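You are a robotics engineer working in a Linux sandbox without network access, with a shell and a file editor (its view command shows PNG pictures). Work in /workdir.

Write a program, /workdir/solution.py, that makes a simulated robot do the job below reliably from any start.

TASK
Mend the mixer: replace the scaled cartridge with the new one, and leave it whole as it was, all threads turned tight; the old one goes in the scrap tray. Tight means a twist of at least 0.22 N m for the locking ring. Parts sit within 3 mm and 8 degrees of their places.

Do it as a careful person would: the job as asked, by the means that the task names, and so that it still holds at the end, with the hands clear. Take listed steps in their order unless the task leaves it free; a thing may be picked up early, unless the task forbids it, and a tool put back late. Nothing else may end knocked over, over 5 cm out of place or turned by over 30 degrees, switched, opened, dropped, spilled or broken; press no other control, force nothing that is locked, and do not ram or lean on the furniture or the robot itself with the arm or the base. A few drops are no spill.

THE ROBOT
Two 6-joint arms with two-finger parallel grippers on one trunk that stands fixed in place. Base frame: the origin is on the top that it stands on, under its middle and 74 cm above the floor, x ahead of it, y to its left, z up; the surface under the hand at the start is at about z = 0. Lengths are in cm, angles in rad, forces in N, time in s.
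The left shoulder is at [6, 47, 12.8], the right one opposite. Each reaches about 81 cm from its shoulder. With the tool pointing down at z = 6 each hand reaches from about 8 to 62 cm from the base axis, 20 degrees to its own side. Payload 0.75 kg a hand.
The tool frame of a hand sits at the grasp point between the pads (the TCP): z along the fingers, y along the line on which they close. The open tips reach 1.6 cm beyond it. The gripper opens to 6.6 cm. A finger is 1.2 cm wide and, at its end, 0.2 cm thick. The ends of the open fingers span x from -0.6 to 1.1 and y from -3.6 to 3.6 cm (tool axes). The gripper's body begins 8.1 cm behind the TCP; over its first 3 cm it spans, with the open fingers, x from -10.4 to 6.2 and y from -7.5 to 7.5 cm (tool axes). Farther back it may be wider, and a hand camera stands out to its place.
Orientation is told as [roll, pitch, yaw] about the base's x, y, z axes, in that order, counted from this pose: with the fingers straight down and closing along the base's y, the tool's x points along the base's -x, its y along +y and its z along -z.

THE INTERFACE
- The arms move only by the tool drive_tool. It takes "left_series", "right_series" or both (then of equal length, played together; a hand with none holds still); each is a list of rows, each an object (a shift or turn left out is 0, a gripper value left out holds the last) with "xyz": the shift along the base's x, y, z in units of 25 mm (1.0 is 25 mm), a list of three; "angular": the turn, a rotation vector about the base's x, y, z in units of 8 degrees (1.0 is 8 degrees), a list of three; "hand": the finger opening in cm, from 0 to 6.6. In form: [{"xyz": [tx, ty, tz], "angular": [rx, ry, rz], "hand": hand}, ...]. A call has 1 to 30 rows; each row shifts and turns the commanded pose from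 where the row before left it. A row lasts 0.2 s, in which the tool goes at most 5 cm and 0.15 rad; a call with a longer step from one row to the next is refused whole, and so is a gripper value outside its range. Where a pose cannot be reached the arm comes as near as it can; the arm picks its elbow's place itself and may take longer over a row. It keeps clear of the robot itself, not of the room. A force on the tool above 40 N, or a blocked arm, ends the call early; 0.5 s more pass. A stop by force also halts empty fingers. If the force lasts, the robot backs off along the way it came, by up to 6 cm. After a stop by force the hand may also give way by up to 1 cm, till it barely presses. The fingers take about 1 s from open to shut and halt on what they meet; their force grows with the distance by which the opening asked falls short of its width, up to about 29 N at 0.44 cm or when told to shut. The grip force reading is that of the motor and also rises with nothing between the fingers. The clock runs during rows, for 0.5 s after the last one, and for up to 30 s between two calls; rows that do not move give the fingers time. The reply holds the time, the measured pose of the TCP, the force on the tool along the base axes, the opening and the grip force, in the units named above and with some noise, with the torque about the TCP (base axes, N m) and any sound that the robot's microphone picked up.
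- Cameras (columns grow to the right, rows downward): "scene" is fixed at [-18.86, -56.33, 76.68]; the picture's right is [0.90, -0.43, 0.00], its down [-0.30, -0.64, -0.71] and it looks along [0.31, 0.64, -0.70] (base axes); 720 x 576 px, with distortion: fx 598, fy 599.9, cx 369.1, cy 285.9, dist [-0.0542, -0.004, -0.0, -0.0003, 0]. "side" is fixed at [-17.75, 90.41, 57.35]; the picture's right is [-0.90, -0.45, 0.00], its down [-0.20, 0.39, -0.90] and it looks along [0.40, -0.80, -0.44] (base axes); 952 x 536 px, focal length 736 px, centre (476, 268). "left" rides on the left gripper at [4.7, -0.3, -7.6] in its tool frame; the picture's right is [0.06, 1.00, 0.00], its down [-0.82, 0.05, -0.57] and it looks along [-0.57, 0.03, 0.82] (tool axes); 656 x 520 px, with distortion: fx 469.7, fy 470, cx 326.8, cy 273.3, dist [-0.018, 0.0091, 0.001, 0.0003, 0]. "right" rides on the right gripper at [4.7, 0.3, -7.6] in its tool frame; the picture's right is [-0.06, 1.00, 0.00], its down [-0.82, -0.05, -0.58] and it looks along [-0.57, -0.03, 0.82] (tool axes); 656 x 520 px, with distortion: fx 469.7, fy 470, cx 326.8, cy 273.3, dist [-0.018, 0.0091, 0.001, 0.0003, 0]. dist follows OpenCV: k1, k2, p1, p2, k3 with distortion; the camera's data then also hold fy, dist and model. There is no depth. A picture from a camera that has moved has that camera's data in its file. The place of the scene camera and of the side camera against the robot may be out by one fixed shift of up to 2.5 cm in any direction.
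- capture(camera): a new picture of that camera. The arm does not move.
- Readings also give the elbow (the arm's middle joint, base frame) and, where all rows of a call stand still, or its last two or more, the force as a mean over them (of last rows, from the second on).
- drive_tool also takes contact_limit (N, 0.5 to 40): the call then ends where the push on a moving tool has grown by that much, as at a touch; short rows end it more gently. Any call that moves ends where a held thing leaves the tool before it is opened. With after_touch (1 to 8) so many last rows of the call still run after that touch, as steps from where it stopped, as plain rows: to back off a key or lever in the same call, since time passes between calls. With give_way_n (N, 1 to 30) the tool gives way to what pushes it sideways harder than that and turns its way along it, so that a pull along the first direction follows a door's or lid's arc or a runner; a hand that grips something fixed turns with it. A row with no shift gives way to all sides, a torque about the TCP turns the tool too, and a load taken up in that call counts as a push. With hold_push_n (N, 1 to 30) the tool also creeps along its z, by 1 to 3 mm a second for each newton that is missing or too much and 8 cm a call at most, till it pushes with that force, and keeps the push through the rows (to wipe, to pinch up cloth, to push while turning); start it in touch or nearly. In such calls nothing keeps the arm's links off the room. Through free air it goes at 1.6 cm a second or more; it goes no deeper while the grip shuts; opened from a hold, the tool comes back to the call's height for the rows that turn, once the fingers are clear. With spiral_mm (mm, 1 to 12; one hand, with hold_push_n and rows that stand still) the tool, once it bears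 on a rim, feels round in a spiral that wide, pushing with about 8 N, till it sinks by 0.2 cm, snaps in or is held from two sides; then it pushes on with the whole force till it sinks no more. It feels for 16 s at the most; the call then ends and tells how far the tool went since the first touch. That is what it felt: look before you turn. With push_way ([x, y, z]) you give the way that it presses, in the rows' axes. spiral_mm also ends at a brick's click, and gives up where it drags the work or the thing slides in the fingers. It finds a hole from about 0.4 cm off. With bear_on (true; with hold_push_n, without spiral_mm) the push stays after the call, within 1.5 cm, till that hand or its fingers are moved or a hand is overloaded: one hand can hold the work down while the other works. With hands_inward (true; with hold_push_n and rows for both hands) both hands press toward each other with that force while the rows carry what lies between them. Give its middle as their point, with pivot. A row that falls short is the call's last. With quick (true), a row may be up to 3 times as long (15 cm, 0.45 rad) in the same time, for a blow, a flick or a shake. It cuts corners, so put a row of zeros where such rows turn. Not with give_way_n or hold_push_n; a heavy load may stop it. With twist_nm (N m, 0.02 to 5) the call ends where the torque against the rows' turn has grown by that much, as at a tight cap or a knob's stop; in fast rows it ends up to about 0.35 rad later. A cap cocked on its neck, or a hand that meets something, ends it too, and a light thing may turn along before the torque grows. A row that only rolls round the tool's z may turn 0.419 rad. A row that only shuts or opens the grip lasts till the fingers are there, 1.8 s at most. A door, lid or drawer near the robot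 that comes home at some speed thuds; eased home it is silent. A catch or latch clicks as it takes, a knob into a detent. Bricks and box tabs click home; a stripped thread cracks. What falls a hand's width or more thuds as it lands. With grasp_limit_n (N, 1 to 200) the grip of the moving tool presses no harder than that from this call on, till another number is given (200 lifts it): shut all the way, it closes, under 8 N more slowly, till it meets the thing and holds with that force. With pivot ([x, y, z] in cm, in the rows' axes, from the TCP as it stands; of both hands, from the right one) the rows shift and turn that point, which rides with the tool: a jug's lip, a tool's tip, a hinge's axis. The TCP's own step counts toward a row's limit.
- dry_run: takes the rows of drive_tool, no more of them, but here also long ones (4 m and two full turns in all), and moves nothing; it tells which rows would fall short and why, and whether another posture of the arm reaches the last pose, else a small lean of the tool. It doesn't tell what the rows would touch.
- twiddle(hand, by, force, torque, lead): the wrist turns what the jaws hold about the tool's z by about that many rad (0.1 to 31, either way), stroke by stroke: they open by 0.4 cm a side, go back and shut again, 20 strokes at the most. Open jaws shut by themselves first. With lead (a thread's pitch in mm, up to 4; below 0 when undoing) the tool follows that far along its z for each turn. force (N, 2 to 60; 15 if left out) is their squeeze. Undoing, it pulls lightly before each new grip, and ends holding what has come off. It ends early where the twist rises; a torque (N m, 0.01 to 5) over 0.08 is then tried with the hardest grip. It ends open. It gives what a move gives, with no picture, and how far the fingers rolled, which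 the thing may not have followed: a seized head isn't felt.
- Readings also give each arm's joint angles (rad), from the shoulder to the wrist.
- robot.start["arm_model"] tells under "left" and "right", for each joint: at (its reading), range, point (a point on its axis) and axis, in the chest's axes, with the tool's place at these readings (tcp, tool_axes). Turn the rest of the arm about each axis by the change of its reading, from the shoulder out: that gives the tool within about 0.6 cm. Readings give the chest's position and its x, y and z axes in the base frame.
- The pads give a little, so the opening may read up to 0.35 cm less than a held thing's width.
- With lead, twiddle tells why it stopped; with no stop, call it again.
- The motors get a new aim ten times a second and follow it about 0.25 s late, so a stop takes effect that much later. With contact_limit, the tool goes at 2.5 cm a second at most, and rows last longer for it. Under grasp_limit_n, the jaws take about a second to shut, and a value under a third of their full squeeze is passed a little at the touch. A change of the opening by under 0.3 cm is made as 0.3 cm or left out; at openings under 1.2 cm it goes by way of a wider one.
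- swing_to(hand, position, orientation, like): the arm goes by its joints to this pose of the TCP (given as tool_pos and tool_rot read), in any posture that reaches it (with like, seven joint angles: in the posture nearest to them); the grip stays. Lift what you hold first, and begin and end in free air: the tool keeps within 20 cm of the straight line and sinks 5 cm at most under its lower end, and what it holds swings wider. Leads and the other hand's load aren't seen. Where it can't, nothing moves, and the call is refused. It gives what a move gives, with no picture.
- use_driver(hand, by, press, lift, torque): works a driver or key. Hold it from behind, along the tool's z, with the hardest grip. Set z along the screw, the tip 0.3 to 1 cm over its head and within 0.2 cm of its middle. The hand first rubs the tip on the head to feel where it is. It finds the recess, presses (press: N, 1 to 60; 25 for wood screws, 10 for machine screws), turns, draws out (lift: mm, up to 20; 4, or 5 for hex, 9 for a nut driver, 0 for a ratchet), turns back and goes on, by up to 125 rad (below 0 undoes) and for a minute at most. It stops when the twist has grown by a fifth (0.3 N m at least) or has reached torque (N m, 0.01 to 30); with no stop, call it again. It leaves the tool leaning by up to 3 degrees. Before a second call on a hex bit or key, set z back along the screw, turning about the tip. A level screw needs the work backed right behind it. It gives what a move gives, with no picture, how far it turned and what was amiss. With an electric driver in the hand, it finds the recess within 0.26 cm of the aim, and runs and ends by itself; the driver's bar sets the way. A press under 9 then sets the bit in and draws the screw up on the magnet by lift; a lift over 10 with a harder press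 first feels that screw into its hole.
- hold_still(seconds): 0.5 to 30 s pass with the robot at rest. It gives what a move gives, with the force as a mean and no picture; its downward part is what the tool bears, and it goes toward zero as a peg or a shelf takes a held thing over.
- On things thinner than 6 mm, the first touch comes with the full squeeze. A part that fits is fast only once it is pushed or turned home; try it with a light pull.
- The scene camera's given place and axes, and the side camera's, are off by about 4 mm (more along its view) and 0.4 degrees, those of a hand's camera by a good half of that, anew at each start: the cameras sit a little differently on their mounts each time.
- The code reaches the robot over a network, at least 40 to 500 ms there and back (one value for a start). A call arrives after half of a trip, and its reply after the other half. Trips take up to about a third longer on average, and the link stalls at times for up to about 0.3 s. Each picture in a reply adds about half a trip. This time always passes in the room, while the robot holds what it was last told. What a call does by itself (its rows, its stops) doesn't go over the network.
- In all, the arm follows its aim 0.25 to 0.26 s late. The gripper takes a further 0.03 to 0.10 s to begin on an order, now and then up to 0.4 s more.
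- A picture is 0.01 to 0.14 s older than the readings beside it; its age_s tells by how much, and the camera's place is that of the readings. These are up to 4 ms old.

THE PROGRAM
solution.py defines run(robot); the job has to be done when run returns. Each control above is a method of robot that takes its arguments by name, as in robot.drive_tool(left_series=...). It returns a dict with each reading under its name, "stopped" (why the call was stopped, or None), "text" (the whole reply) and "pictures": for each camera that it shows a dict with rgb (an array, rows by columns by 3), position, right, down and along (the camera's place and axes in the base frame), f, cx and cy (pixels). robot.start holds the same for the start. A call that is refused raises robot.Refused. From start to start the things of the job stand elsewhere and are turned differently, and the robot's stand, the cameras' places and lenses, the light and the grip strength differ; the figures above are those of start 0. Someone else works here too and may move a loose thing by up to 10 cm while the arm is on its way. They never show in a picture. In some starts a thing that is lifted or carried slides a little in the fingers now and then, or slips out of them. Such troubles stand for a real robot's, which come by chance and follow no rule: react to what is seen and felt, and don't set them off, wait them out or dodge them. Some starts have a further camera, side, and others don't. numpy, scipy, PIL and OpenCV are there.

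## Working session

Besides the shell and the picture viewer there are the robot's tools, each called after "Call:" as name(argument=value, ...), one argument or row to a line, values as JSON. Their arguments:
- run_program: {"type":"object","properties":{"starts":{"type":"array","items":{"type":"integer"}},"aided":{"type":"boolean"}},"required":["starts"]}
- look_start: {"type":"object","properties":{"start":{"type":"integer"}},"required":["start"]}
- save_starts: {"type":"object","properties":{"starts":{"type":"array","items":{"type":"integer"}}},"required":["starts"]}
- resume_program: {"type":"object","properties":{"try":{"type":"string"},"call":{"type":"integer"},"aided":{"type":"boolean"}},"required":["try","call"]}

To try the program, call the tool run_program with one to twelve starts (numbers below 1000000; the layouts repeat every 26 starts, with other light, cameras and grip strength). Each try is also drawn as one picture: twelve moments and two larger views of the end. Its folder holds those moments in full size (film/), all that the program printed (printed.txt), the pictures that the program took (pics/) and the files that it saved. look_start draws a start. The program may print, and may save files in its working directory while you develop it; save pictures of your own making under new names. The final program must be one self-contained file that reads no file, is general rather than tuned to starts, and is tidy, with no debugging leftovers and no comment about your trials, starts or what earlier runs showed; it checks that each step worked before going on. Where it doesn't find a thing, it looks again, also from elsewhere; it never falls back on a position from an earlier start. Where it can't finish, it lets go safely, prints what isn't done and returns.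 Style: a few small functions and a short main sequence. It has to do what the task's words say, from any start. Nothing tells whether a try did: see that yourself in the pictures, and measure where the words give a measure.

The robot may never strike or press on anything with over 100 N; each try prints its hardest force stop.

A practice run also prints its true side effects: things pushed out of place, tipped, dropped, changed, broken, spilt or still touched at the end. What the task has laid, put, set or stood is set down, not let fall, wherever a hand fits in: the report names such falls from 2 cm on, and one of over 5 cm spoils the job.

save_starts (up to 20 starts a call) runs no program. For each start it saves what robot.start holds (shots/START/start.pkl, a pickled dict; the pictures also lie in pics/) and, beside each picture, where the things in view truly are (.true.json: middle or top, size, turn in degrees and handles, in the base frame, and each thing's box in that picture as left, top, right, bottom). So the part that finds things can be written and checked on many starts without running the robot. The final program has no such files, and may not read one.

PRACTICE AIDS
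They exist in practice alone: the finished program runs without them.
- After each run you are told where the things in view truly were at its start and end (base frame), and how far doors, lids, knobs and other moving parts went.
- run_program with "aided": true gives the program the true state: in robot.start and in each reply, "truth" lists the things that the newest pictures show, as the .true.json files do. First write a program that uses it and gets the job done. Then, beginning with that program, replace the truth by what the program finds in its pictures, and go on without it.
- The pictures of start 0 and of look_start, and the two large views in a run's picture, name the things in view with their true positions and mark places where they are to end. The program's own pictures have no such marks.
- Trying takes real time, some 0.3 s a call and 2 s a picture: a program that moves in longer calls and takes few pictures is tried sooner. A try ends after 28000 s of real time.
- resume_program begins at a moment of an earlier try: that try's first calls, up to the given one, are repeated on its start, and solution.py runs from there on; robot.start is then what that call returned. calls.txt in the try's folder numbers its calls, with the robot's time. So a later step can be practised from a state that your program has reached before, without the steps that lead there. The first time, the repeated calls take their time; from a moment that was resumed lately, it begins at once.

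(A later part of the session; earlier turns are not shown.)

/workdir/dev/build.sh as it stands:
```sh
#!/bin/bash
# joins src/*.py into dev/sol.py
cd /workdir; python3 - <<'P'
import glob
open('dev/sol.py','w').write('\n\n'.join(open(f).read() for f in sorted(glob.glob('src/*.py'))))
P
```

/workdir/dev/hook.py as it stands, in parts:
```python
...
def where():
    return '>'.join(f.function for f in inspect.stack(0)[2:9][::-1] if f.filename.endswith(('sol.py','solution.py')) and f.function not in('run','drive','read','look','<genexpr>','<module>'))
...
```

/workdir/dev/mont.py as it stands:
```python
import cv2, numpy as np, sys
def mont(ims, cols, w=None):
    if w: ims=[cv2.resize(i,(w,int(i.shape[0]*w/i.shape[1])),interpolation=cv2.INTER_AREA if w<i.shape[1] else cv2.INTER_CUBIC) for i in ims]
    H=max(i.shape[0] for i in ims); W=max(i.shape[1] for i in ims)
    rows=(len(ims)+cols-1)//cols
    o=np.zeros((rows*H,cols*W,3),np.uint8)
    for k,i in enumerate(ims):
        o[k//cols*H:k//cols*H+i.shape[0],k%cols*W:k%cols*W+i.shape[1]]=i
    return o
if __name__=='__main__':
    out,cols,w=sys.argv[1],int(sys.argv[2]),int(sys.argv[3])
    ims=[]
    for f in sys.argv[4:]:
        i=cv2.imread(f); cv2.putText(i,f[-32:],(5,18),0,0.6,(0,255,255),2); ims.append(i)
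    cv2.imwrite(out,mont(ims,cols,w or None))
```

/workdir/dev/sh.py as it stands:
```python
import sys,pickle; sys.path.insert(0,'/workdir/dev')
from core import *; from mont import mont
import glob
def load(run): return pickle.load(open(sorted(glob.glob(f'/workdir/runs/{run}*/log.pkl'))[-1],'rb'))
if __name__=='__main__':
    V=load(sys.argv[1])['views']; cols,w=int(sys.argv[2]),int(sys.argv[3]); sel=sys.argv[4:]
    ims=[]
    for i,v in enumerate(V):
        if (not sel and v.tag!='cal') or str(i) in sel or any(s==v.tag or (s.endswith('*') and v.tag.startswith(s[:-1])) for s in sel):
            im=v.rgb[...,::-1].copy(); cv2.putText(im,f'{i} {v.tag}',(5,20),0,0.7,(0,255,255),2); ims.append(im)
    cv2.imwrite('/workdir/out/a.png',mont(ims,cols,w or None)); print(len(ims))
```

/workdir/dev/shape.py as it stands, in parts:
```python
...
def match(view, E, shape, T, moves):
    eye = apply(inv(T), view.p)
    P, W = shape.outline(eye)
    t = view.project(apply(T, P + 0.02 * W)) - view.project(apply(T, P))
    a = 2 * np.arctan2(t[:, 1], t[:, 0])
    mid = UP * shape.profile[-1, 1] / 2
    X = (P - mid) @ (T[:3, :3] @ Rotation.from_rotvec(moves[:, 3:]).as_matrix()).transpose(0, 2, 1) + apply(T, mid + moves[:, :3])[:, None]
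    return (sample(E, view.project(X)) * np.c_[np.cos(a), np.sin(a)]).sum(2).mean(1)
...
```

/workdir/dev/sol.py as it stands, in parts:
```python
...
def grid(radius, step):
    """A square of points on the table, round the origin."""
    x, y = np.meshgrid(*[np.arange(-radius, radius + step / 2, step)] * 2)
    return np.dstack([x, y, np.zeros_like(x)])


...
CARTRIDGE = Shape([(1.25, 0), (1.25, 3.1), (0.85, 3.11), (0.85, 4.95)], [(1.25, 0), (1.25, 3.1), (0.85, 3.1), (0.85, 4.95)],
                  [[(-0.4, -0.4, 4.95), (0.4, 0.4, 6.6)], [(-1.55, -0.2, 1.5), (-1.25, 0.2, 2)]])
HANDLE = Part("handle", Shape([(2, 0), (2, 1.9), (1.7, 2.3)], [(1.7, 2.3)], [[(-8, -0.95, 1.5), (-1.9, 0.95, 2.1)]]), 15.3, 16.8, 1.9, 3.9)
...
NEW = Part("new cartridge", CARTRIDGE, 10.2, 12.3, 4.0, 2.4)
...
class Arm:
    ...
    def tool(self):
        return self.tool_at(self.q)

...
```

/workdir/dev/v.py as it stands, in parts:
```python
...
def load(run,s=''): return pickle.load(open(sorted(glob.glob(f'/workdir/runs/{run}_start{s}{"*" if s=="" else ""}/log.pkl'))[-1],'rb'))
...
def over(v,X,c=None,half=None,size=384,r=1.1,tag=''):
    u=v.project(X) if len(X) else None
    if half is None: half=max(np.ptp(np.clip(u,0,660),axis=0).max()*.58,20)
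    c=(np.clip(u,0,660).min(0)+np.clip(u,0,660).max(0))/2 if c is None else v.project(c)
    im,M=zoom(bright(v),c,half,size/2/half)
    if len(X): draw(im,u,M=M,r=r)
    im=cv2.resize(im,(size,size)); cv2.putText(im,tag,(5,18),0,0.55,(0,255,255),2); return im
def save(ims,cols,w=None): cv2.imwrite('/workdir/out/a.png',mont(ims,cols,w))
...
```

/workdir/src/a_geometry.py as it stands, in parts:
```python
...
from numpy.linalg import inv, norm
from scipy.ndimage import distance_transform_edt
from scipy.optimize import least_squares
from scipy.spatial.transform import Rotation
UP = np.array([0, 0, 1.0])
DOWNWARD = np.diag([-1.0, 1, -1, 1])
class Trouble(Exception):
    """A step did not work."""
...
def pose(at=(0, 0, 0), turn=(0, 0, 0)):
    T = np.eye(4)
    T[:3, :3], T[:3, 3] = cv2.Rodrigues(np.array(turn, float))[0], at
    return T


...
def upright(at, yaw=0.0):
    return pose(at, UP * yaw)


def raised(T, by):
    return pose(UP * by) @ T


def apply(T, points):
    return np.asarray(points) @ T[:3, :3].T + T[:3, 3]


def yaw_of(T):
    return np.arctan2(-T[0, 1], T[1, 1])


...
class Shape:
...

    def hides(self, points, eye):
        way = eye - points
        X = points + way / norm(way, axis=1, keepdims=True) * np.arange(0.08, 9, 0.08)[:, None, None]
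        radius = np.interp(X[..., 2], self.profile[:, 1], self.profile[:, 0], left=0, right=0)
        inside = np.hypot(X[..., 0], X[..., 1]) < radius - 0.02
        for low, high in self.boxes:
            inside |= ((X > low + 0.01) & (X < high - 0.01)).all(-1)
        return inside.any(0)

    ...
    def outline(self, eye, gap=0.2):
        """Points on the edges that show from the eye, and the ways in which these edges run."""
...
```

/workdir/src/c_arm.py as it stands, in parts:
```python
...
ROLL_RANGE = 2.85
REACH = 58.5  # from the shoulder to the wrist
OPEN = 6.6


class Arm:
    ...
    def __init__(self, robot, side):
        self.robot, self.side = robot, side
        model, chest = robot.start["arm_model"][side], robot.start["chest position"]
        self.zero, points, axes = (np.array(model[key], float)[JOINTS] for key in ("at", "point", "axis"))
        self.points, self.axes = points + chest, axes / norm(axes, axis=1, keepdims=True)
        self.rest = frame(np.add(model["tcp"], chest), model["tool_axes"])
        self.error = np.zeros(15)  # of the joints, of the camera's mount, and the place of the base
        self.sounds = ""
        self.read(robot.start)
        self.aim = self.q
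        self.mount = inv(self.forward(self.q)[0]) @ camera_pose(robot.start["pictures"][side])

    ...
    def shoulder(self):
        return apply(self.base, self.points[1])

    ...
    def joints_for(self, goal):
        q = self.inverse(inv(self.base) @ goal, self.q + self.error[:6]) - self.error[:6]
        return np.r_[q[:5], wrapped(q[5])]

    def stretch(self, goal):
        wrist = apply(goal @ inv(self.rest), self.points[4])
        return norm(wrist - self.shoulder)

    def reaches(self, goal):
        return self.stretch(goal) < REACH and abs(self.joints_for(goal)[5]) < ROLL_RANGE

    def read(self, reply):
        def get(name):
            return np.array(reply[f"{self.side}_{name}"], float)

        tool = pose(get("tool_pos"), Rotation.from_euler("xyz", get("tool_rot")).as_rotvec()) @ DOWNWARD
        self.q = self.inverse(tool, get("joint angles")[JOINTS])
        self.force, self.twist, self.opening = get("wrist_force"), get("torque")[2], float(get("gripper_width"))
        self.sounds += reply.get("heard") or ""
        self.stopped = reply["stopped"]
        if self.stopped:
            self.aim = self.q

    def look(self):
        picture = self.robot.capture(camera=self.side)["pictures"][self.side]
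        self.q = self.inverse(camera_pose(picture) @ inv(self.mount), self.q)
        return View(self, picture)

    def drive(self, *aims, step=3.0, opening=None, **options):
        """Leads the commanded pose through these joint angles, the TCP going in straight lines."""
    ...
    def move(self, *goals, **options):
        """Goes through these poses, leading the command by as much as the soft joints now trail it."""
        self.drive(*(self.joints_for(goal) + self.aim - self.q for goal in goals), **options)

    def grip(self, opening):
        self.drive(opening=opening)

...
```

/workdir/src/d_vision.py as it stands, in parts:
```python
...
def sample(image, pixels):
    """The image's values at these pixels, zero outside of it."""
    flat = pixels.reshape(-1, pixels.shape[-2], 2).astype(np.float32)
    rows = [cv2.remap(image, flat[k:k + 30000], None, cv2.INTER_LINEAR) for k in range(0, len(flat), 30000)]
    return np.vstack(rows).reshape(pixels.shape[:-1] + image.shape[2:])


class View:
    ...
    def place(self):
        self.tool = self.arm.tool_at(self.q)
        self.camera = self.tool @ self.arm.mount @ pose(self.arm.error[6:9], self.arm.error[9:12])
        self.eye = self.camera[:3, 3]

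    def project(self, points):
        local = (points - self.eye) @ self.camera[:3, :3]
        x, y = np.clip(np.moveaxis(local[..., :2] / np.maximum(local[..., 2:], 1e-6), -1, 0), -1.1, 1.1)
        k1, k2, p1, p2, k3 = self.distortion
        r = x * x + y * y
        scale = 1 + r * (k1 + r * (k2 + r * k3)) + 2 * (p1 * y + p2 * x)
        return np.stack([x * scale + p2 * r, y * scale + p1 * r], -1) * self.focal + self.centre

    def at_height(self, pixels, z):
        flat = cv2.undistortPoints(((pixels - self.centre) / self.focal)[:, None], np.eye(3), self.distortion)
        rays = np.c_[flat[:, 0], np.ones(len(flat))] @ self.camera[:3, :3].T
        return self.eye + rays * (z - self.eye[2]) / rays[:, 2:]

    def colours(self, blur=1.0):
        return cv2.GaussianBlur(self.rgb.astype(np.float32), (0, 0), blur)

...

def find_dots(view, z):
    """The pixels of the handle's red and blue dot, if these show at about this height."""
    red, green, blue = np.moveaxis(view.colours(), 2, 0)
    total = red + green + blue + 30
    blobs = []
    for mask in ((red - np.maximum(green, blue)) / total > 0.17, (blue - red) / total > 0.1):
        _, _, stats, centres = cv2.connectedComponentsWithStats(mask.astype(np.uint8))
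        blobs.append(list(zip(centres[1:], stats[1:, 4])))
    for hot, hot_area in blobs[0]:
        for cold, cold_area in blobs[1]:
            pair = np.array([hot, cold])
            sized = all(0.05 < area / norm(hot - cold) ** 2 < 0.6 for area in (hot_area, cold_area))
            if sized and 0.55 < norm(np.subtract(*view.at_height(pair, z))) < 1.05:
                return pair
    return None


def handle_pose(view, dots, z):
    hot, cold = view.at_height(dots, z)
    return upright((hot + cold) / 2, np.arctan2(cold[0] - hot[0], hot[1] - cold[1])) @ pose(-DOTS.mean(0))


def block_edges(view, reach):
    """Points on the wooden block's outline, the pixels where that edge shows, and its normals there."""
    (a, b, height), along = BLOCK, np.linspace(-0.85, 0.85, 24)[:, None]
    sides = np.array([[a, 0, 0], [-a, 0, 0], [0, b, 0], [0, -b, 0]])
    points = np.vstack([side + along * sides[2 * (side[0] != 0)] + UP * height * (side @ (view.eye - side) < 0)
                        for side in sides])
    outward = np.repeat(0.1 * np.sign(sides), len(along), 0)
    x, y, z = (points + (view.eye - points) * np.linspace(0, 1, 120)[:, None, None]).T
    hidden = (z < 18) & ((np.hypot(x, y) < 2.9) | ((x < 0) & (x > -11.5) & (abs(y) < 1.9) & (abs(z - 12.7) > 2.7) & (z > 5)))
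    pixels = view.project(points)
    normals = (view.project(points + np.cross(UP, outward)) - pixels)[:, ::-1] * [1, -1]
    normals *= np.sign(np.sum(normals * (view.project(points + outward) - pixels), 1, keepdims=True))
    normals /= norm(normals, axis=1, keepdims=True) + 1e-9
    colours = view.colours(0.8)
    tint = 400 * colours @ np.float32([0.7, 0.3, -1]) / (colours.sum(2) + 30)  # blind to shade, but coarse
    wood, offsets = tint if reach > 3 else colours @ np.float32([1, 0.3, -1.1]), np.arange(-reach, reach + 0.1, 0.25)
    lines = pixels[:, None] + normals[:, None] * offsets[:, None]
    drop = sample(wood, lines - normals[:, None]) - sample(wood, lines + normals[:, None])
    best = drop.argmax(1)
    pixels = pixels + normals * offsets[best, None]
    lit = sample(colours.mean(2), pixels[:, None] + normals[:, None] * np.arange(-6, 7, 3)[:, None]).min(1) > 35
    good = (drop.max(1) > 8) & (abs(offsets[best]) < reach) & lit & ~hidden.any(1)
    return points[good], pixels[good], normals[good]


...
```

```bash
cd /workdir && cat > dev/lag.py <<'E'
from v import *
for s in (5,7,18):
    D=load('013',s); C=[c for c in D['calls'] if c['side']=='left']
    print('start',s)
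    for a,b in zip(C[1:],C[2:]):
        print(np.degrees(b['q']-a['q']).round(1),' lag',np.degrees(b['aim']-b['q']).round(2),'F',b['F'],'T',b['T'])
E
cd dev && python3 lag.py
```

```text
start 5
[  -0.1   25.9  -22.8   -0.2   -3.5 -135.1]  lag [-0.23 -0.51 -0.6  -0.04 -0.32 -0.6 ] F [-4.5  8.7 -6. ] T [-0.09 -0.09  0.14]
[ -5.4  -7.4  21.6   0.  -14.2  38.9]  lag [-0.36 -1.54  0.45  0.1  -0.72  0.44] F [ 4.1 -8.6  2.7] T [ 0.12  0.02 -0.13]
[-0.6 -9.6  0.3  0.2  9.1 45.4]  lag [-0.25 -0.78 -1.37 -0.01  0.26  0.53] F [-0.4 -1.1 -3.8] T [-0.05 -0.09 -0.12]
[  5.4  -5.7  17.2  -0.1 -12.3  50.7]  lag [ 0.17 -0.95  0.1  -0.03 -0.27  0.59] F [ 3.2 -5.6  2.7] T [ 0.06  0.09 -0.08]
[  9.3   0.6 -12.4  -0.1  12.7  54.3]  lag [-0.06 -0.24 -1.08 -0.01  0.14  0.25] F [-0.8  5.2 -4.9] T [-0.07  0.02 -0.12]
[  3.9   7.3   2.3   0.1 -10.3  48.4]  lag [ 0.09 -0.13 -0.04  0.07 -0.23  0.65] F [ 1.1 -2.   3.4] T [ 0.12 -0.04 -0.1 ]
[ -1.2   9.5 -21.1   0.2  13.1  43.3]  lag [-0.5  -0.03 -1.16  0.12  0.04  0.52] F [-1.7  8.7 -5.6] T [-0.14 -0.03 -0.12]
[ -6.4  -3.1  17.8  -1.5 -13.5  29.2]  lag [-0.11 -1.33  0.32 -0.11 -0.44  0.43] F [ 1.2 -7.3  2.7] T [ 0.12  0.01 -0.11]
[  0.4  -1.2   1.5  -0.3  -0.5 -78.9]  lag [-0.07 -1.31 -0.07 -0.02 -0.06 -0.66] F [ 3.5 -8.4  2. ] T [0.07 0.07 0.08]
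[  0.   -0.1   0.1  -0.    0.5 -91. ]  lag [-0.09 -0.93 -0.72 -0.   -0.05 -0.53] F [ 0.4 -5.6  0.3] T [ 0.14 -0.03  0.1 ]
[  0.2  -0.   -0.4  -0.3  -0.1 -89.4]  lag [-0.08 -0.4  -1.03  0.12 -0.08 -0.87] F [ 0.   1.5 -2. ] T [0.05 0.07 0.1 ]
[-0.   0.  -7.5  0.   7.4 -0.3]  lag [-0.06 -0.44 -1.16  0.09  0.2  -0.62] F [-1.   3.9 -4.6] T [-0.12  0.01  0.12]
[-22.2 -22.8   4.5   0.5  19.  157.1]  lag [-0.42 -0.84 -0.63 -0.04 -0.32  0.11] F [ 1.1 -1.1 -5.4] T [-0.02 -0.1  -0.07]
start 7
[  0.3  37.3 -27.   -0.1  -9.9 -89.2]  lag [ 0.07 -0.21 -1.25  0.06  0.09 -0.31] F [-5.  10.6 -3.8] T [ 0.11 -0.02  0.1 ]
[-0.  -7.1  0.  -0.1  7.6 44. ]  lag [-0.19 -1.85 -0.14  0.08 -0.29  0.53] F [ 0.8 -1.2 -1.8] T [-0.06 -0.04 -0.09]
[  4.3  -9.4  24.4   0.1 -16.4  50.7]  lag [ 0.17 -1.73  0.43  0.13 -0.54  0.42] F [ 4.4 -8.7  2.1] T [ 0.04  0.1  -0.09]
[  6.7   2.1 -16.    0.1  14.3  51.4]  lag [ 0.39 -0.52 -0.67  0.17 -0.33  0.62] F [-1.1  8.6 -5.3] T [-0.04 -0.06 -0.12]
[ 3.5  7.7  0.7  0.1 -8.8 48.6]  lag [ 0.19 -0.23 -0.33  0.1  -0.33  0.27] F [1.4 2.8 1. ] T [ 0.1   0.05 -0.07]
[-4.2  7.  -5.5 -3.5  0.8 73.4]  lag [-0.24 -0.53 -0.86 -0.09 -0.06  0.34] F [-3.1 10.9 -4.2] T [-0.1   0.04 -0.11]
[ -0.5   0.   -0.2  -0.3  -0.  -79. ]  lag [-0.21 -1.23 -0.68  0.06 -0.04 -0.55] F [-1.4  1.7 -1.9] T [-0.04  0.04  0.06]
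[ -0.1  -0.1  -0.2   0.1  -0.  -91.1]  lag [-0.06 -1.53 -0.85  0.04  0.32 -0.15] F [ 1.  -8.6  1.5] T [ 0.02 -0.1   0.07]
[  0.1  -0.1  -0.2  -0.2   0.4 -89. ]  lag [ 0.23 -1.7  -0.9   0.05  0.32 -0.46] F [ 1.5 -3.8 -1.5] T [ 0.01 -0.05  0.11]
[ 0.1  0.1 -9.3 -0.1  8.3 -0.3]  lag [ 0.15 -0.39 -1.45  0.17  0.57 -0.19] F [-2.  11.6 -5.6] T [-0.04  0.06  0.04]
[-26.5 -44.   34.2   0.4  10.  152.5]  lag [-0.45 -0.26 -0.8   0.09  0.35  0.04] F [ 3.6 -3.7  4. ] T [-0.07 -0.06 -0.11]
start 18
[  -0.5   26.9  -24.8    0.1   -3.1 -138. ]  lag [-0.41 -0.14 -1.27  0.07  0.06 -0.98] F [-4.   8.7 -5.9] T [-0.06 -0.07  0.13]
[ -5.1  -5.5  19.7  -0.  -13.6  38.4]  lag [-0.77 -1.6   0.08  0.12 -0.31  0.02] F [ 3.8 -8.1  2.2] T [ 0.06  0.06 -0.08]
[ -1.7 -10.3   1.1   0.1   9.1  44.9]  lag [-0.32 -0.86 -1.39 -0.04  0.03  0.19] F [ 0.1 -1.1 -4.4] T [-0.14  0.02 -0.09]
[  5.4  -6.5  18.5  -0.1 -13.4  50.4]  lag [-0.06 -0.99  0.06  0.1  -0.29  0.  ] F [ 3.9 -5.6  2.7] T [ 0.05  0.07 -0.06]
[  9.2  -0.6 -11.2   0.3  12.7  53.5]  lag [-0.29  0.09 -1.39 -0.04  0.14  0.02] F [ 0.2  4.6 -4.9] T [-0.06 -0.05 -0.1 ]
[  4.7   7.5   2.2  -0.2 -10.4  50.2]  lag [-0.19 -0.02 -0.29 -0.02 -0.25 -0.07] F [1.5 1.8 0. ] T [ 0.01  0.05 -0.12]
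[ -1.   10.  -22.1   0.2  13.2  43.3]  lag [-0.48 -0.28 -0.9  -0.05 -0.01  0.18] F [-0.7  8.7 -5.1] T [-0.12  0.01 -0.12]
[-5.3  3.9  4.6 -0.3 -9.8 40. ]  lag [-0.44  0.13 -0.63  0.13  0.01  0.35] F [-0.8 -0.9  1.9] T [ 0.09  0.   -0.06]
[ 0.7 -6.6 14.1 -4.2 -4.2 -7.8]  lag [ 0.02 -1.34  0.15 -0.03 -0.38 -0.81] F [ 2.7 -8.   1.8] T [0.   0.06 0.11]
[  0.7  -1.6   1.3  -0.2  -0.6 -80.9]  lag [-0.17 -1.17 -0.3   0.17 -0.19 -0.95] F [ 2.3 -8.4  1.6] T [0.09 0.06 0.16]
[  0.1  -0.5   0.2   0.2  -0.  -90.1]  lag [-0.38 -0.93 -0.51  0.11  0.01 -0.87] F [ 2.  -5.8  0.7] T [-0.03  0.01  0.08]
[ -0.3   0.   -0.1   0.1   0.2 -90.1]  lag [-0.55 -0.98 -0.29 -0.02 -0.31 -0.75] F [-0.6 -2.7 -0.4] T [-0.12 -0.02  0.11]
[ 0.   0.1 -6.5 -0.1  7.2 -0.3]  lag [-0.59 -1.06 -1.43  0.05  0.1  -0.39] F [-1.   1.5 -3.9] T [-0.08  0.01 -0.01]
[-24.5 -24.5   4.6   0.2  18.2 156. ]  lag [-0.55 -0.38 -1.5  -0.16  0.33  0.17] F [-0.5 -0.3 -3.8] T [-0.06 -0.12 -0.09]
[ -0.6   5.9 -19.9   0.1  13.2   0.2]  lag [ 0.04  2.08 -6.52 -0.23  3.72  0.07] F [-2.3  3.2 -7.5] T [-0.08 -0.05 -0.03]
```

```bash
cd /workdir && cat dev/core.py | sed -n '/def steer/,$p' | head -120; cat dev/xp.py; cat runs/011_start2/solution.py
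```

```text
from core import *
import pickle
def truth(reply): return {o['name']:o for o in reply['truth']}
def tell(hand,*names):
    T=truth(hand.reply)
    for n,o in T.items():
        if any(k in n for k in names): print('   T',n,o.get('centre'),o.get('size'),'yaw',o['yaw'],'tilt',o.get('tilt'),o.get('foot_top_z'))
def dump(**k): pickle.dump(dict(views=TRACE,**k),open('log.pkl','wb'))
def setup(robot):
    L,R=Hand(robot,'left'),Hand(robot,'right')
    M=np.array(truth(robot.start)['mixer shroud']['centre'][:2]+[0])
    R.swing([25,-35,31],0); L.swing([18,20,32],0)
    V=[]
    for yaw,back,z in ((0,7,30),(40,5,22),(0,6,22),(-70,8,28),(-130,6,23),(-90,6,21),(-30,6,25)):
        Rm=facing(yaw); L.move(M+UP*z+Rm[:,0]*back,Rm); V.append(L.look('cal'))
    pose=calibrate(L,V)
    return L,R,pose
def quiet():
    import sys; sys.stdout=open('out.txt','w',buffering=1)
def takeoff(L,M,F,z,S,zs,name,width=6.6):
    L.move(M+UP*21,F,hand=width); L.descend(M+UP*z,F); L.look(name+' at')
    L.grip(0); L.say('grip'); L.look(name+' grip')
    away(L,M,F,z,S,zs,name)
def away(L,M,F,z,S,zs,name):
    for k in range(1,9): L.move(M+UP*(z+.5*k),F)
    L.move(M+UP*(z+7.5),F); L.look(name+' lift'); tell(L,name)
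    L.move(S+UP*(z+7.5),F); L.descend(S+UP*(zs+.6),F)
    for k in range(8):
        z0=L.p[2]; L.drive([dict(xyz=[0,0,-.08])]); 
        if L.force[2]>7: break
    L.say('down'); tell(L,name)
    L.grip(6.6); L.move(S+UP*(zs+6)+F[:,0]*2,F); L.look(name+' left');tell(L,name)
    L.move(S+UP*23,F)
def views(L,M,z,name):
    for yaw,back in ((0,1),(-90,2)):
        Rm=facing(yaw); L.move(M+UP*z+Rm[:,0]*back,Rm); L.look(name)
def resume(robot,run):
    import glob
    d=pickle.load(open(sorted(glob.glob(f'/workdir/runs/{run}*/log.pkl'))[-1],'rb')); L,R=d['L'],d['R']
    r=robot.hold_still(seconds=0.5)
    for h in (L,R): h.robot=robot; h.read(r)
    return L,R,d['pose']
def fetch(L,S,z,F,name,w=6.6):
    L.move(L.p*[1,1,0]+UP*23); L.move(S+UP*23,F,hand=w); L.move(S+UP*(z+5),F); L.descend(S+UP*z,F); L.look(name+' at'); L.grip(0); L.say('grip'); L.look(name+' grip'); L.move(S+UP*24,F)
def put(L,M,z0,z1,F,name,lim=14):
    L.move(M+UP*24,F); L.descend(M+UP*z0,F); L.look(name+' above'); tell(L,name)
    for k in range(30):
        L.move(np.r_[M[:2],L.p[2]-.25],F); L.say('in'); tell(L,name)
        if L.force[2]>lim: break
    L.look(name+' in')
import sys; sys.path.insert(0,'/workdir/dev')
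from xp import *
def run(robot):
  quiet()
  try:
    L,R,pose=resume(robot,'010'); M=placed(pose,[0,0,0]); F=facing(np.degrees(pose[2]))
    L.grip(5.5); L.move(L.p*[1,1,0]+UP*23); L.swing([15,15,25],0)
    fetch(L,M+[12,-4.1,0],1.72,F,'limiter',4.5)
    put(L,M,17.6,0,F,'limiter'); L.grip(4.5); tell(L,'limiter')
    fetch(L,M+[11.9,4.1,0],2.8,F,'shroud')
    put(L,M,15.5,0,F,'shroud',22); L.grip(6.6); tell(L,'shroud')
    fetch(L,M+[-2,17.1,0],1.9,F,'handle')
    put(L,M,19.3,0,F,'handle',22); L.grip(6.6); tell(L,'handle')
    L.move(L.p*[1,1,0]+UP*23); L.look('end')
  finally: dump(pose=pose,L=L,R=R)
```

```bash
cd /workdir && cat > dev/gm.py <<'E'
from v import *
CELLS=grid(50,1.0)
def mixer_hides(view,points):
    x, y, z = np.moveaxis(points + (view.eye - points) * np.linspace(0, 1, 60).reshape((-1,)+(1,)*points.ndim),-1,0)
    return ((z < 18) & ((np.hypot(x, y) < 2.9) | ((x < 0) & (x > -11.5) & (abs(y) < 1.9) & (abs(z - 12.7) > 2.7) & (z > 5)))).any(0)
def ground(view):
    px=view.project(CELLS); u,v=np.moveaxis(px-view.centre,-1,0)
    clear=((v<-130)|(abs(u)<125+np.maximum(0,v+80)*.4))&~mixer_hides(view,CELLS)
    c=sample(view.colours(1.5),px)
    ok=clear&(sample(np.ones(view.rgb.shape[:2],np.float32),px)>.99)
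    return np.where(ok[...,None],np.log(c+5),np.nan)
ims=[]
import warnings; warnings.simplefilter('ignore')
for s in (5,7,13,18):
    D=load('013',s); V=[v for v in D['views'] if v.arm.side=='left' and v.tool[2,3]>20.8]
    for v in V: v.place()
    G=np.array([ground(v) for v in V])
    ref=np.nanmedian(G[:,np.hypot(CELLS[...,0],CELLS[...,1])<25],axis=(0,1))
    d=G-ref; light=d.mean(-1); chroma=norm(d-light[...,None],axis=-1)
    like=(chroma<.06)&(light>-.55)&(light<.3)
    n=np.isfinite(light).sum(0); bare=like.sum(0)>.45*n
    med=np.nan_to_num(np.exp(np.nanmedian(G,0))).clip(0,255).astype(np.uint8)[...,::-1]
    for im in (med,np.dstack([bare*255,bare*255,np.where(n==0,128,bare*255)]).astype(np.uint8),cv2.applyColorMap(np.nan_to_num(np.nanmedian(chroma,0)*2000).clip(0,255).astype(np.uint8),2),cv2.applyColorMap(np.nan_to_num(np.nanmedian(light,0)*200+128).clip(0,255).astype(np.uint8),2)):
        ims.append(cv2.resize(im[::-1].copy(),None,fx=4,fy=4,interpolation=0))
save(ims,4)
E
cd dev && python3 gm.py
```

```text
(no output)
```

View /workdir/out/a.png

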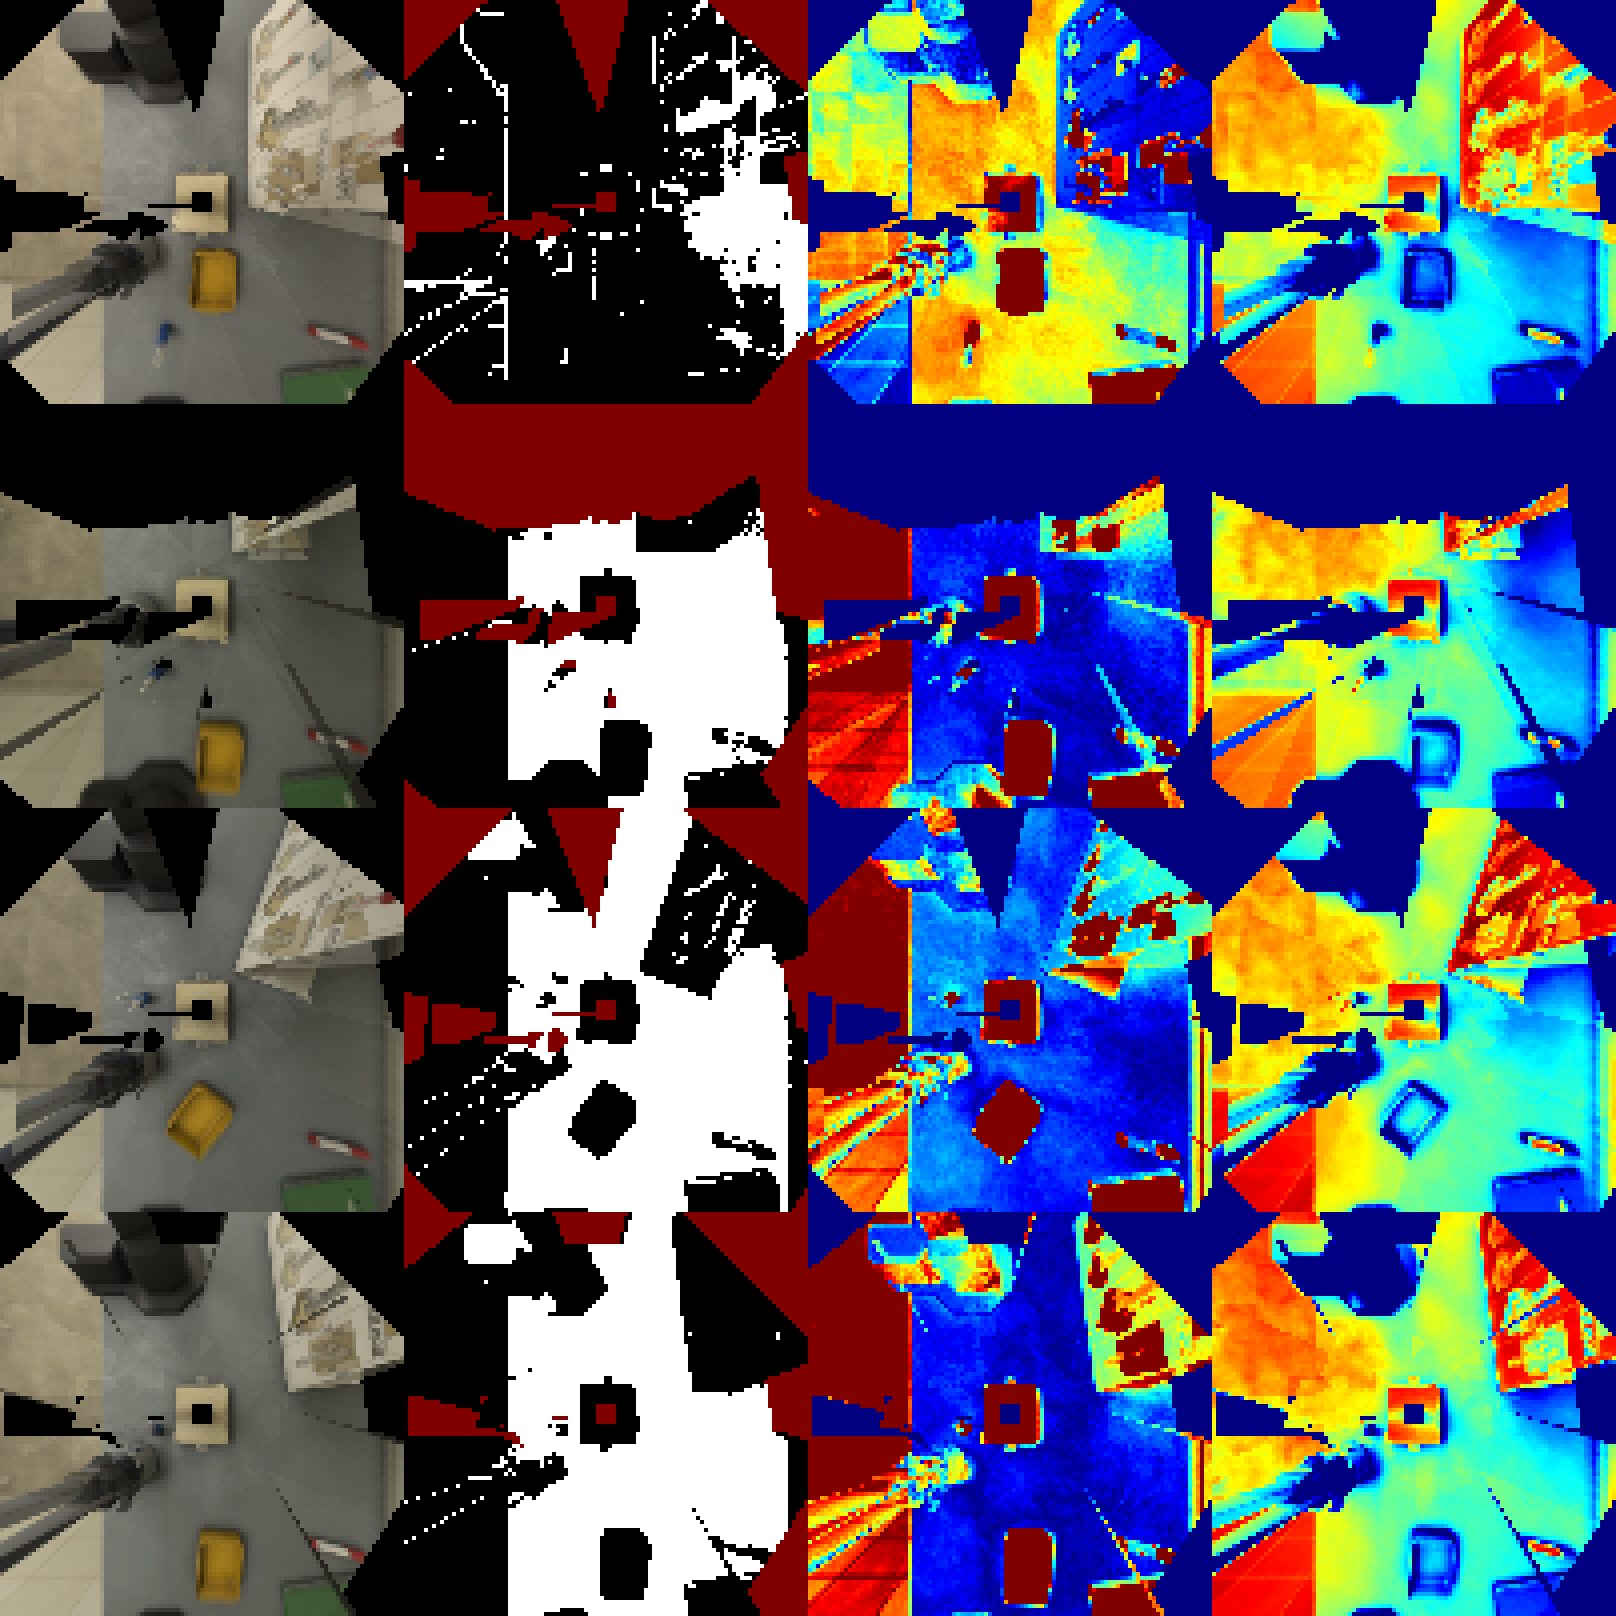

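```bash
cd /workdir && python3 - <<'E'
import re
def sub(f,a,b):
    s=open(f).read(); assert a in s,(f,a); open(f,'w').write(s.replace(a,b,1))
sub('src/a_geometry.py','from scipy.ndimage import distance_transform_edt\n','from scipy.ndimage import binary_opening, distance_transform_edt, label, map_coordinates\n')
sub('src/a_geometry.py','''    def hides(self, points, eye):''','''    def covers(self, points):
        inside = np.hypot(points[..., 0], points[..., 1]) < self.radius
        for low, high in self.boxes:
            inside |= ((points > low) & (points < high))[..., :2].all(-1)
        return inside

    def hides(self, points, eye):''')
sub('src/c_arm.py','''    def reaches(self, goal):
        return self.stretch(goal) < REACH and abs(self.joints_for(goal)[5]) < ROLL_RANGE
''','''    def ceiling(self, at):
        """How high the TCP gets over this place, with the tool pointing down."""
        span = norm((at - self.shoulder)[:2])
        return self.shoulder[2] - WRIST + np.sqrt(max(REACH ** 2 - span ** 2, 0)) if span > 19 else -1

    def reaches(self, goal):
        return self.stretch(goal) < REACH and abs(self.joints_for(goal)[5]) < ROLL_RANGE
''')
sub('src/c_arm.py','OPEN = 6.6\n','WRIST = 20  # from there to the TCP\nTRAVEL = 24  # the height at which the TCP crosses the bench\nOPEN = 6.6\n')
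sub('src/c_arm.py','''        self.sounds = ""
''','''        self.sounds, self.load, self.held = "", None, None  # the part in the fingers, its pose in the tool's frame
''')
sub('src/c_arm.py','''        if self.stopped:
            self.aim = self.q
''','''        if self.stopped:
            self.aim = self.q
        if self.load and self.opening < self.load.width - 0.5:
            part, self.load = self.load, None
            part.pose = upright(self.tool[:3, 3] * [1, 1, 0])
            raise Trouble(f"the {part.name} has slipped out of the fingers")
''')
sub('src/c_arm.py','''    def grip(self, opening):
''','''    def push(self, shift):
        """Shifts the command without steering, so that the hand gives way to what guides it."""
        self.move(pose(shift) @ self.tool)

    def travel(self, goal, opening=None):
        """Goes up, across as high as the arm can, and down to the goal."""
        start, end = self.tool, self.joints_for(goal)
        places = np.linspace(start[:3, 3], goal[:3, 3], int(norm((goal - start)[:2, 3]) / 3) + 2)
        height = max(TRAVEL if len(places) > 2 else 0, start[2, 3], goal[2, 3])
        places[:, 2] = [min(height, max(self.ceiling(place), 8)) for place in places]
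        aims = np.array([self.joints_for(upright(place) @ DOWNWARD) for place in places])
        aims[:, 5] = np.linspace(self.q[5], end[5], len(aims))
        self.drive(*np.vstack([aims, end]) + self.aim - self.q, opening=opening)
        if norm((goal - self.tool)[:3, 3]) > 2.5:
            raise Trouble(f"the {self.side} arm was held up on its way ({self.stopped})")

    def settle(self, goal, within=0.06):
        for _ in range(6):
            if norm((goal - self.tool)[:2, 3]) > within:
                self.move(goal)

    def descend(self, goal, step=1.0):
        """Steers down the vertical through the goal in short steps; tells whether the way was free."""
        height = self.tool[2, 3] - goal[2, 3]
        for left in np.linspace(height, 0, int(abs(height) / step) + 2)[1:]:
            self.move(raised(goal, left))
            if self.force[2] > 11:
                return False
        return True

    def grip(self, opening):
''')
sub('src/d_vision.py','''def find_dots(view, z):''','''def match(view, edges, shape, T, moves):
    """How well the shape's outline lies on the picture's edges, for each of these small moves from T."""
    points, ways = shape.outline(apply(inv(T), view.eye))
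    run = view.project(apply(T, points + 0.02 * ways)) - view.project(apply(T, points))
    angle = 2 * np.arctan2(run[:, 1], run[:, 0])
    turns = Rotation.from_rotvec(moves[:, 3:]).as_matrix().transpose(0, 2, 1)
    moved = apply(T, (points - shape.middle) @ turns + shape.middle + moves[:, None, :3])
    return (sample(edges, view.project(moved)) * np.c_[np.cos(angle), np.sin(angle)]).sum(2).mean(1)


def refine(view, shape, T, shift=0.2, rise=0.2, tilt=0.02, turn=0.06):
    """The pose near T, by about so much, in which the shape fits the picture best, and its score."""
    spread = np.array([shift, shift, rise, tilt, tilt, turn if len(shape.boxes) else 0])
    random, mean, scatter = np.random.default_rng(0), np.zeros(6), np.eye(6)
    for blur, rounds in ((3, 3), (2, 3), (1.2, 6)):
        edges = view.edges(blur)
        for _ in range(rounds):
            tries = random.multivariate_normal(mean, scatter, 400)
            scores = match(view, edges, shape, shape.moved(T, mean * spread), (tries - mean) * spread)
            best = tries[np.argsort(scores - 0.01 * (tries ** 2).sum(1))[-40:]]
            mean, scatter = best.mean(0), 1.3 * np.cov(best.T)
    return shape.moved(T, mean * spread), scores.max()


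def tint(view, points, colour):
    """How strongly the picture leans to this colour where these points lie."""
    seen = sample(view.colours(), view.project(points))
    return seen @ colour / (seen.sum(-1) + 30)


def locate(view, part, reach):
    """The pose of a part that stands within reach of its last place, and the score of that find."""
    shape, last = part.shape, part.pose
    if part is HANDLE:
        dots = find_dots(view, last[2, 3] + shape.height)
        return (last, 0) if dots is None else refine(view, shape, handle_pose(view, dots, last[2, 3] + shape.height))
    places = (last[:3, 3] + grid(reach, 0.2)).reshape(-1, 3)
    if part.colour is not None:
        toward = (view.eye - places) * [1, 1, 0]
        flank = places + toward / norm(toward, axis=1, keepdims=True) * shape.radius + UP * shape.profile[1, 1] * 0.8
        places = places[tint(view, flank, part.colour) > 1]
    edges, patches, found = view.edges(2.5), np.round(places[:, :2] / 2.5) @ [1, 1000], [(0, last)]
    for patch in np.unique(patches):
        group = places[patches == patch]
        scores = match(view, edges, shape, pose(group.mean(0)), np.c_[group - group.mean(0), 0 * group])
        found.append((scores.max(), upright(group[scores.argmax()], yaw_of(last))))
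    T = max(found, key=lambda pair: pair[0])[1]
    turns = np.radians([0, 23, 45, 68] if shape is CARTRIDGE else [0])
    fits = [refine(view, shape, T @ pose(turn=UP * turn), tilt=0.005, turn=0.2) for turn in turns]
    return max(fits, key=lambda pair: pair[1]) if len(places) else (last, 0)


def lug_pose(view, T):
    """The cartridge's pose, known but for quarter turns, if its lug shows in outline."""
    for quarter in range(4):
        turned = T @ pose(turn=UP * quarter * np.pi / 2)
        eye, tip = apply(inv(turned), view.eye), np.array([[-1.43, 0, 1.85]])
        if not BARREL.hides(tip, eye) and not BARREL.hides(tip, 2 * tip - eye):
            if tint(view, apply(turned, tip), NEW.colour) > 1:
                return turned
    return None


def hidden_by_mixer(view, points):
    x, y, z = (points[..., None, :] + (view.eye - points)[..., None, :] * np.linspace(0, 1, 60)[:, None]).T
    arms = (x < 0) & (x > -11.5) & (abs(y) < 1.9) & (abs(z - 12.7) > 2.7) & (z > 5)
    return ((z < 18) & (arms | (np.hypot(x, y) < 2.9))).any(0).T


def find_tray(view, near):
    """The middle of the tray's floor, as far as that shows, and the room round it."""
    cells = near * [1, 1, 0] + grid(22, 0.25) + UP * 1.6
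    regions, count = label(binary_opening(tint(view, cells, YELLOW) > 1, np.ones((3, 3))))
    found = [(0, near)]
    for number in range(1, count + 1):
        hull = cv2.convexHull(cv2.findNonZero(np.uint8(regions == number)))
        room = distance_transform_edt(cv2.fillConvexPoly(np.zeros(regions.shape, np.uint8), hull, 1)) / 4
        if np.sum(regions == number) > 400:
            found.append((room.max(), cells[room > room.max() - 0.3].mean(0) * [1, 1, 0]))
    return max(found, key=lambda pair: pair[0])[::-1]


def find_dots(view, z):''')
sub('src/d_vision.py','''    x, y, z = (points + (view.eye - points) * np.linspace(0, 1, 120)[:, None, None]).T
    hidden = (z < 18) & ((np.hypot(x, y) < 2.9) | ((x < 0) & (x > -11.5) & (abs(y) < 1.9) & (abs(z - 12.7) > 2.7) & (z > 5)))
''','')
sub('src/d_vision.py','''& lit & ~hidden.any(1)''','''& lit & ~hidden_by_mixer(view, points)''')
sub('src/d_vision.py','''    tint = 400 * colours @ np.float32([0.7, 0.3, -1]) / (colours.sum(2) + 30)  # blind to shade, but coarse
    wood, offsets = tint if reach''','''    hue = 400 * colours @ np.float32([0.7, 0.3, -1]) / (colours.sum(2) + 30)  # blind to shade, but coarse
    wood, offsets = hue if reach''')
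E
cat > dev/tints.py <<'E'
from v import *
import ov as O
for r,idx in (('009',(11,13,15,17,19,21,22,24,25,26)),):
    pass
import json
# colours of things in old pictures
D=pickle.load(open('/workdir/runs/013_start5/log.pkl','rb'))
for s in (5,7,13,18):
    D=load('013',s)
    for v in D['views']:
        v.place()
        for o in v.truth:
            M=np.array([16,{5:12,7:2,13:12,18:12}[s],0])
            if o['name'] in('new cartridge','scrap tray'):
                p=np.array(o['centre'])*[1,1,0]-M; t=(v.eye-p)*[1,1,0]; t/=norm(t)
                X=p+t*1.25+UP*2.2 if 'new' in o['name'] else p
                c=sample(v.colours(),v.project(X[None]))[0]
                print(s,v.arm.side,o['name'][:5],c.round(),(c/(c.sum()+30)).round(2))
E
dev/build.sh; ls runs/009_start2/pics | head -50; cat dev/ov.py
```

```text
000_left.json
000_left.png
000_right.json
000_right.png
000_scene.json
000_scene.png
000_side.json
000_side.png
004_left.json
004_left.png
007_left.json
007_left.png
009_left.json
009_left.png
011_left.json
011_left.png
014_left.json
014_left.png
016_left.json
016_left.png
018_left.json
018_left.png
027_left.json
027_left.png
030_left.json
030_left.png
041_left.json
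041_left.png
056_left.json
056_left.png
068_left.json
068_left.png
070_left.json
070_left.png
081_left.json
081_left.png
099_left.json
099_left.png
109_left.json
109_left.png
111_left.json
111_left.png
123_left.json
123_left.png
141_left.json
141_left.png
206_left.json
206_left.png
217_left.json
217_left.png
from sh import *
from vis import zoom, draw
def circ(r,z,n=40):
    a=np.linspace(0,2*np.pi,n,endpoint=False); return np.c_[r*np.cos(a),r*np.sin(a),np.full(n,z)]
def over(v,X,c,half=120,s=4,r=1.2):
    im,M=zoom(np.clip((v.rgb/255.)**.7*290,0,255).astype(np.uint8),v.project(c),half,s)
    if len(X): draw(im,v.project(X),M=M,r=r)
    return im
```

```bash
cd /workdir/dev && cat > wb.py <<'E'
from v import *
for s in range(20):
    st=pickle.load(open(f'../shots/{s}/start.pkl','rb'))
    for side in('left','right'):
        im=st['pictures'][side]['rgb'].astype(float)
        f=im[400:500,np.r_[20:60,600:640]].reshape(-1,3).mean(0); t=im[5:40,200:300].reshape(-1,3).mean(0)
        print(s,side[0],f.round(),f/f.mean(),t.round(),t/f/(t/f).mean(),end=' | ')
    print()
E
python3 wb.py; cat > t1.py <<'E'
from ov import *
D=load('009'); ims=[over(D['views'][i],[],D['views'][i].at_height(np.array([[330,230.]]),0)[0] if 0 else None) for i in ()]
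V=D['views']; cv2.imwrite('/workdir/out/a.png',mont([V[i].rgb[...,::-1].copy() for i in (7,9,10,11,13,14,15,17,18,19,20,21,22,24,25,26)],4,460))
E
cd ..; PYTHONPATH=dev python3 dev/t1.py
```

```text
0 l [42. 41. 36.] [1.06 1.03 0.91] [116. 118. 111.] [0.95 0.99 1.06] | 0 r [29. 26. 22.] [1.11 1.02 0.87] [107. 105.  96.] [0.93 0.99 1.07] | 
1 l [39. 37. 32.] [1.08 1.03 0.89] [104. 105.  97.] [0.95 0.99 1.06] | 1 r [24. 22. 18.] [1.13 1.03 0.84] [64. 60. 50.] [0.97 1.   1.03] | 
2 l [31. 29. 25.] [1.11 1.02 0.87] [76. 75. 70.] [0.93 0.99 1.08] | 2 r [26. 23. 18.] [1.14 1.04 0.82] [61. 57. 46.] [0.98 1.   1.02] | 
3 l [25. 23. 18.] [1.13 1.04 0.83] [78. 77. 68.] [0.93 0.98 1.09] | 3 r [24. 22. 17.] [1.15 1.04 0.81] [70. 65. 53.] [0.97 1.   1.03] | 
4 l [27. 25. 21.] [1.1  1.03 0.87] [73. 73. 67.] [0.93 0.99 1.08] | 4 r [22. 20. 17.] [1.12 1.03 0.85] [66. 63. 52.] [0.98 1.   1.02] | 
5 l [39. 36. 31.] [1.1  1.03 0.88] [131. 125. 113.] [0.97 0.99 1.04] | 5 r [28. 29. 25.] [1.03 1.06 0.91] [78. 79. 67.] [1.02 1.   0.98] | 
6 l [42. 40. 33.] [1.11 1.04 0.85] [103. 103.  91.] [0.94 0.99 1.07] | 6 r [31. 30. 23.] [1.12 1.06 0.83] [86. 83. 69.] [0.96 0.99 1.05] | 
7 l [28. 27. 22.] [1.09 1.06 0.85] [153. 150. 129.] [0.97 0.99 1.04] | 7 r [28. 27. 21.] [1.11 1.06 0.83] [82. 83. 73.] [0.93 0.98 1.09] | 
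8 l [29. 28. 25.] [1.07 1.02 0.91] [71. 72. 69.] [0.94 0.99 1.06] | 8 r [25. 26. 24.] [1.   1.04 0.96] [59. 61. 56.] [1. 1. 1.] | 
9 l [46. 41. 33.] [1.14 1.03 0.83] [102.  98.  86.] [0.93 0.99 1.08] | 9 r [32. 29. 22.] [1.16 1.05 0.79] [76. 71. 59.] [0.95 0.99 1.07] | 
10 l [29. 28. 23.] [1.1  1.05 0.85] [69. 68. 59.] [0.95 0.99 1.06] | 10 r [30. 27. 20.] [1.17 1.05 0.78] [93. 88. 75.] [0.91 0.97 1.12] | 
11 l [27. 26. 23.] [1.07 1.03 0.89] [144. 138. 120.] [1.   0.99 1.  ] | 11 r [32. 31. 27.] [1.06 1.04 0.9 ] [80. 78. 67.] [1.   1.01 0.99] | 
12 l [25. 25. 22.] [1.05 1.03 0.92] [144. 140. 127.] [1.   0.99 1.  ] | 12 r [28. 27. 24.] [1.07 1.02 0.91] [78. 77. 72.] [0.96 0.99 1.05] | 
13 l [33. 32. 28.] [1.07 1.04 0.89] [130. 122. 100.] [1.04 1.01 0.96] | 13 r [24. 22. 18.] [1.11 1.04 0.85] [76. 74. 67.] [0.94 0.98 1.08] | 
14 l [29. 28. 23.] [1.1  1.04 0.87] [78. 78. 71.] [0.94 0.99 1.07] | 14 r [28. 26. 21.] [1.11 1.04 0.85] [77. 76. 66.] [0.94 0.99 1.06] | 
15 l [25. 25. 22.] [1.05 1.03 0.92] [123. 118. 101.] [1.03 1.   0.96] | 15 r [19. 19. 17.] [1.03 1.04 0.93] [58. 58. 50.] [1.02 1.01 0.98] | 
16 l [35. 33. 27.] [1.09 1.05 0.86] [150. 143. 120.] [1.   0.99 1.01] | 16 r [22. 22. 18.] [1.07 1.06 0.87] [86. 86. 72.] [0.99 0.99 1.01] | 
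17 l [26. 22. 17.] [1.2  1.02 0.78] [145. 128. 106.] [0.95 0.99 1.06] | 17 r [31. 29. 23.] [1.13 1.05 0.83] [76. 72. 60.] [0.96 0.99 1.05] | 
18 l [32. 31. 27.] [1.08 1.03 0.89] [93. 95. 88.] [0.94 1.   1.06] | 18 r [29. 27. 21.] [1.12 1.06 0.82] [83. 80. 65.] [0.96 0.99 1.04] | 
19 l [31. 30. 26.] [1.06 1.03 0.91] [74. 75. 69.] [0.95 1.   1.05] | 19 r [29. 28. 24.] [1.07 1.04 0.89] [72. 74. 69.] [0.94 0.99 1.08] | Traceback (most recent call last):
  File "/workdir/dev/t1.py", line 1, in <module>
    from ov import *
  File "/workdir/dev/ov.py", line 1, in <module>
    from sh import *
  File "/workdir/dev/sh.py", line 2, in <module>
    from core import *; from mont import mont
    ^^^^^^^^^^^^^^^^^^
  File "/workdir/dev/core.py", line 1, in <module>
    import numpy as np, cv2
ModuleNotFoundError: No module named 'cv2'
```

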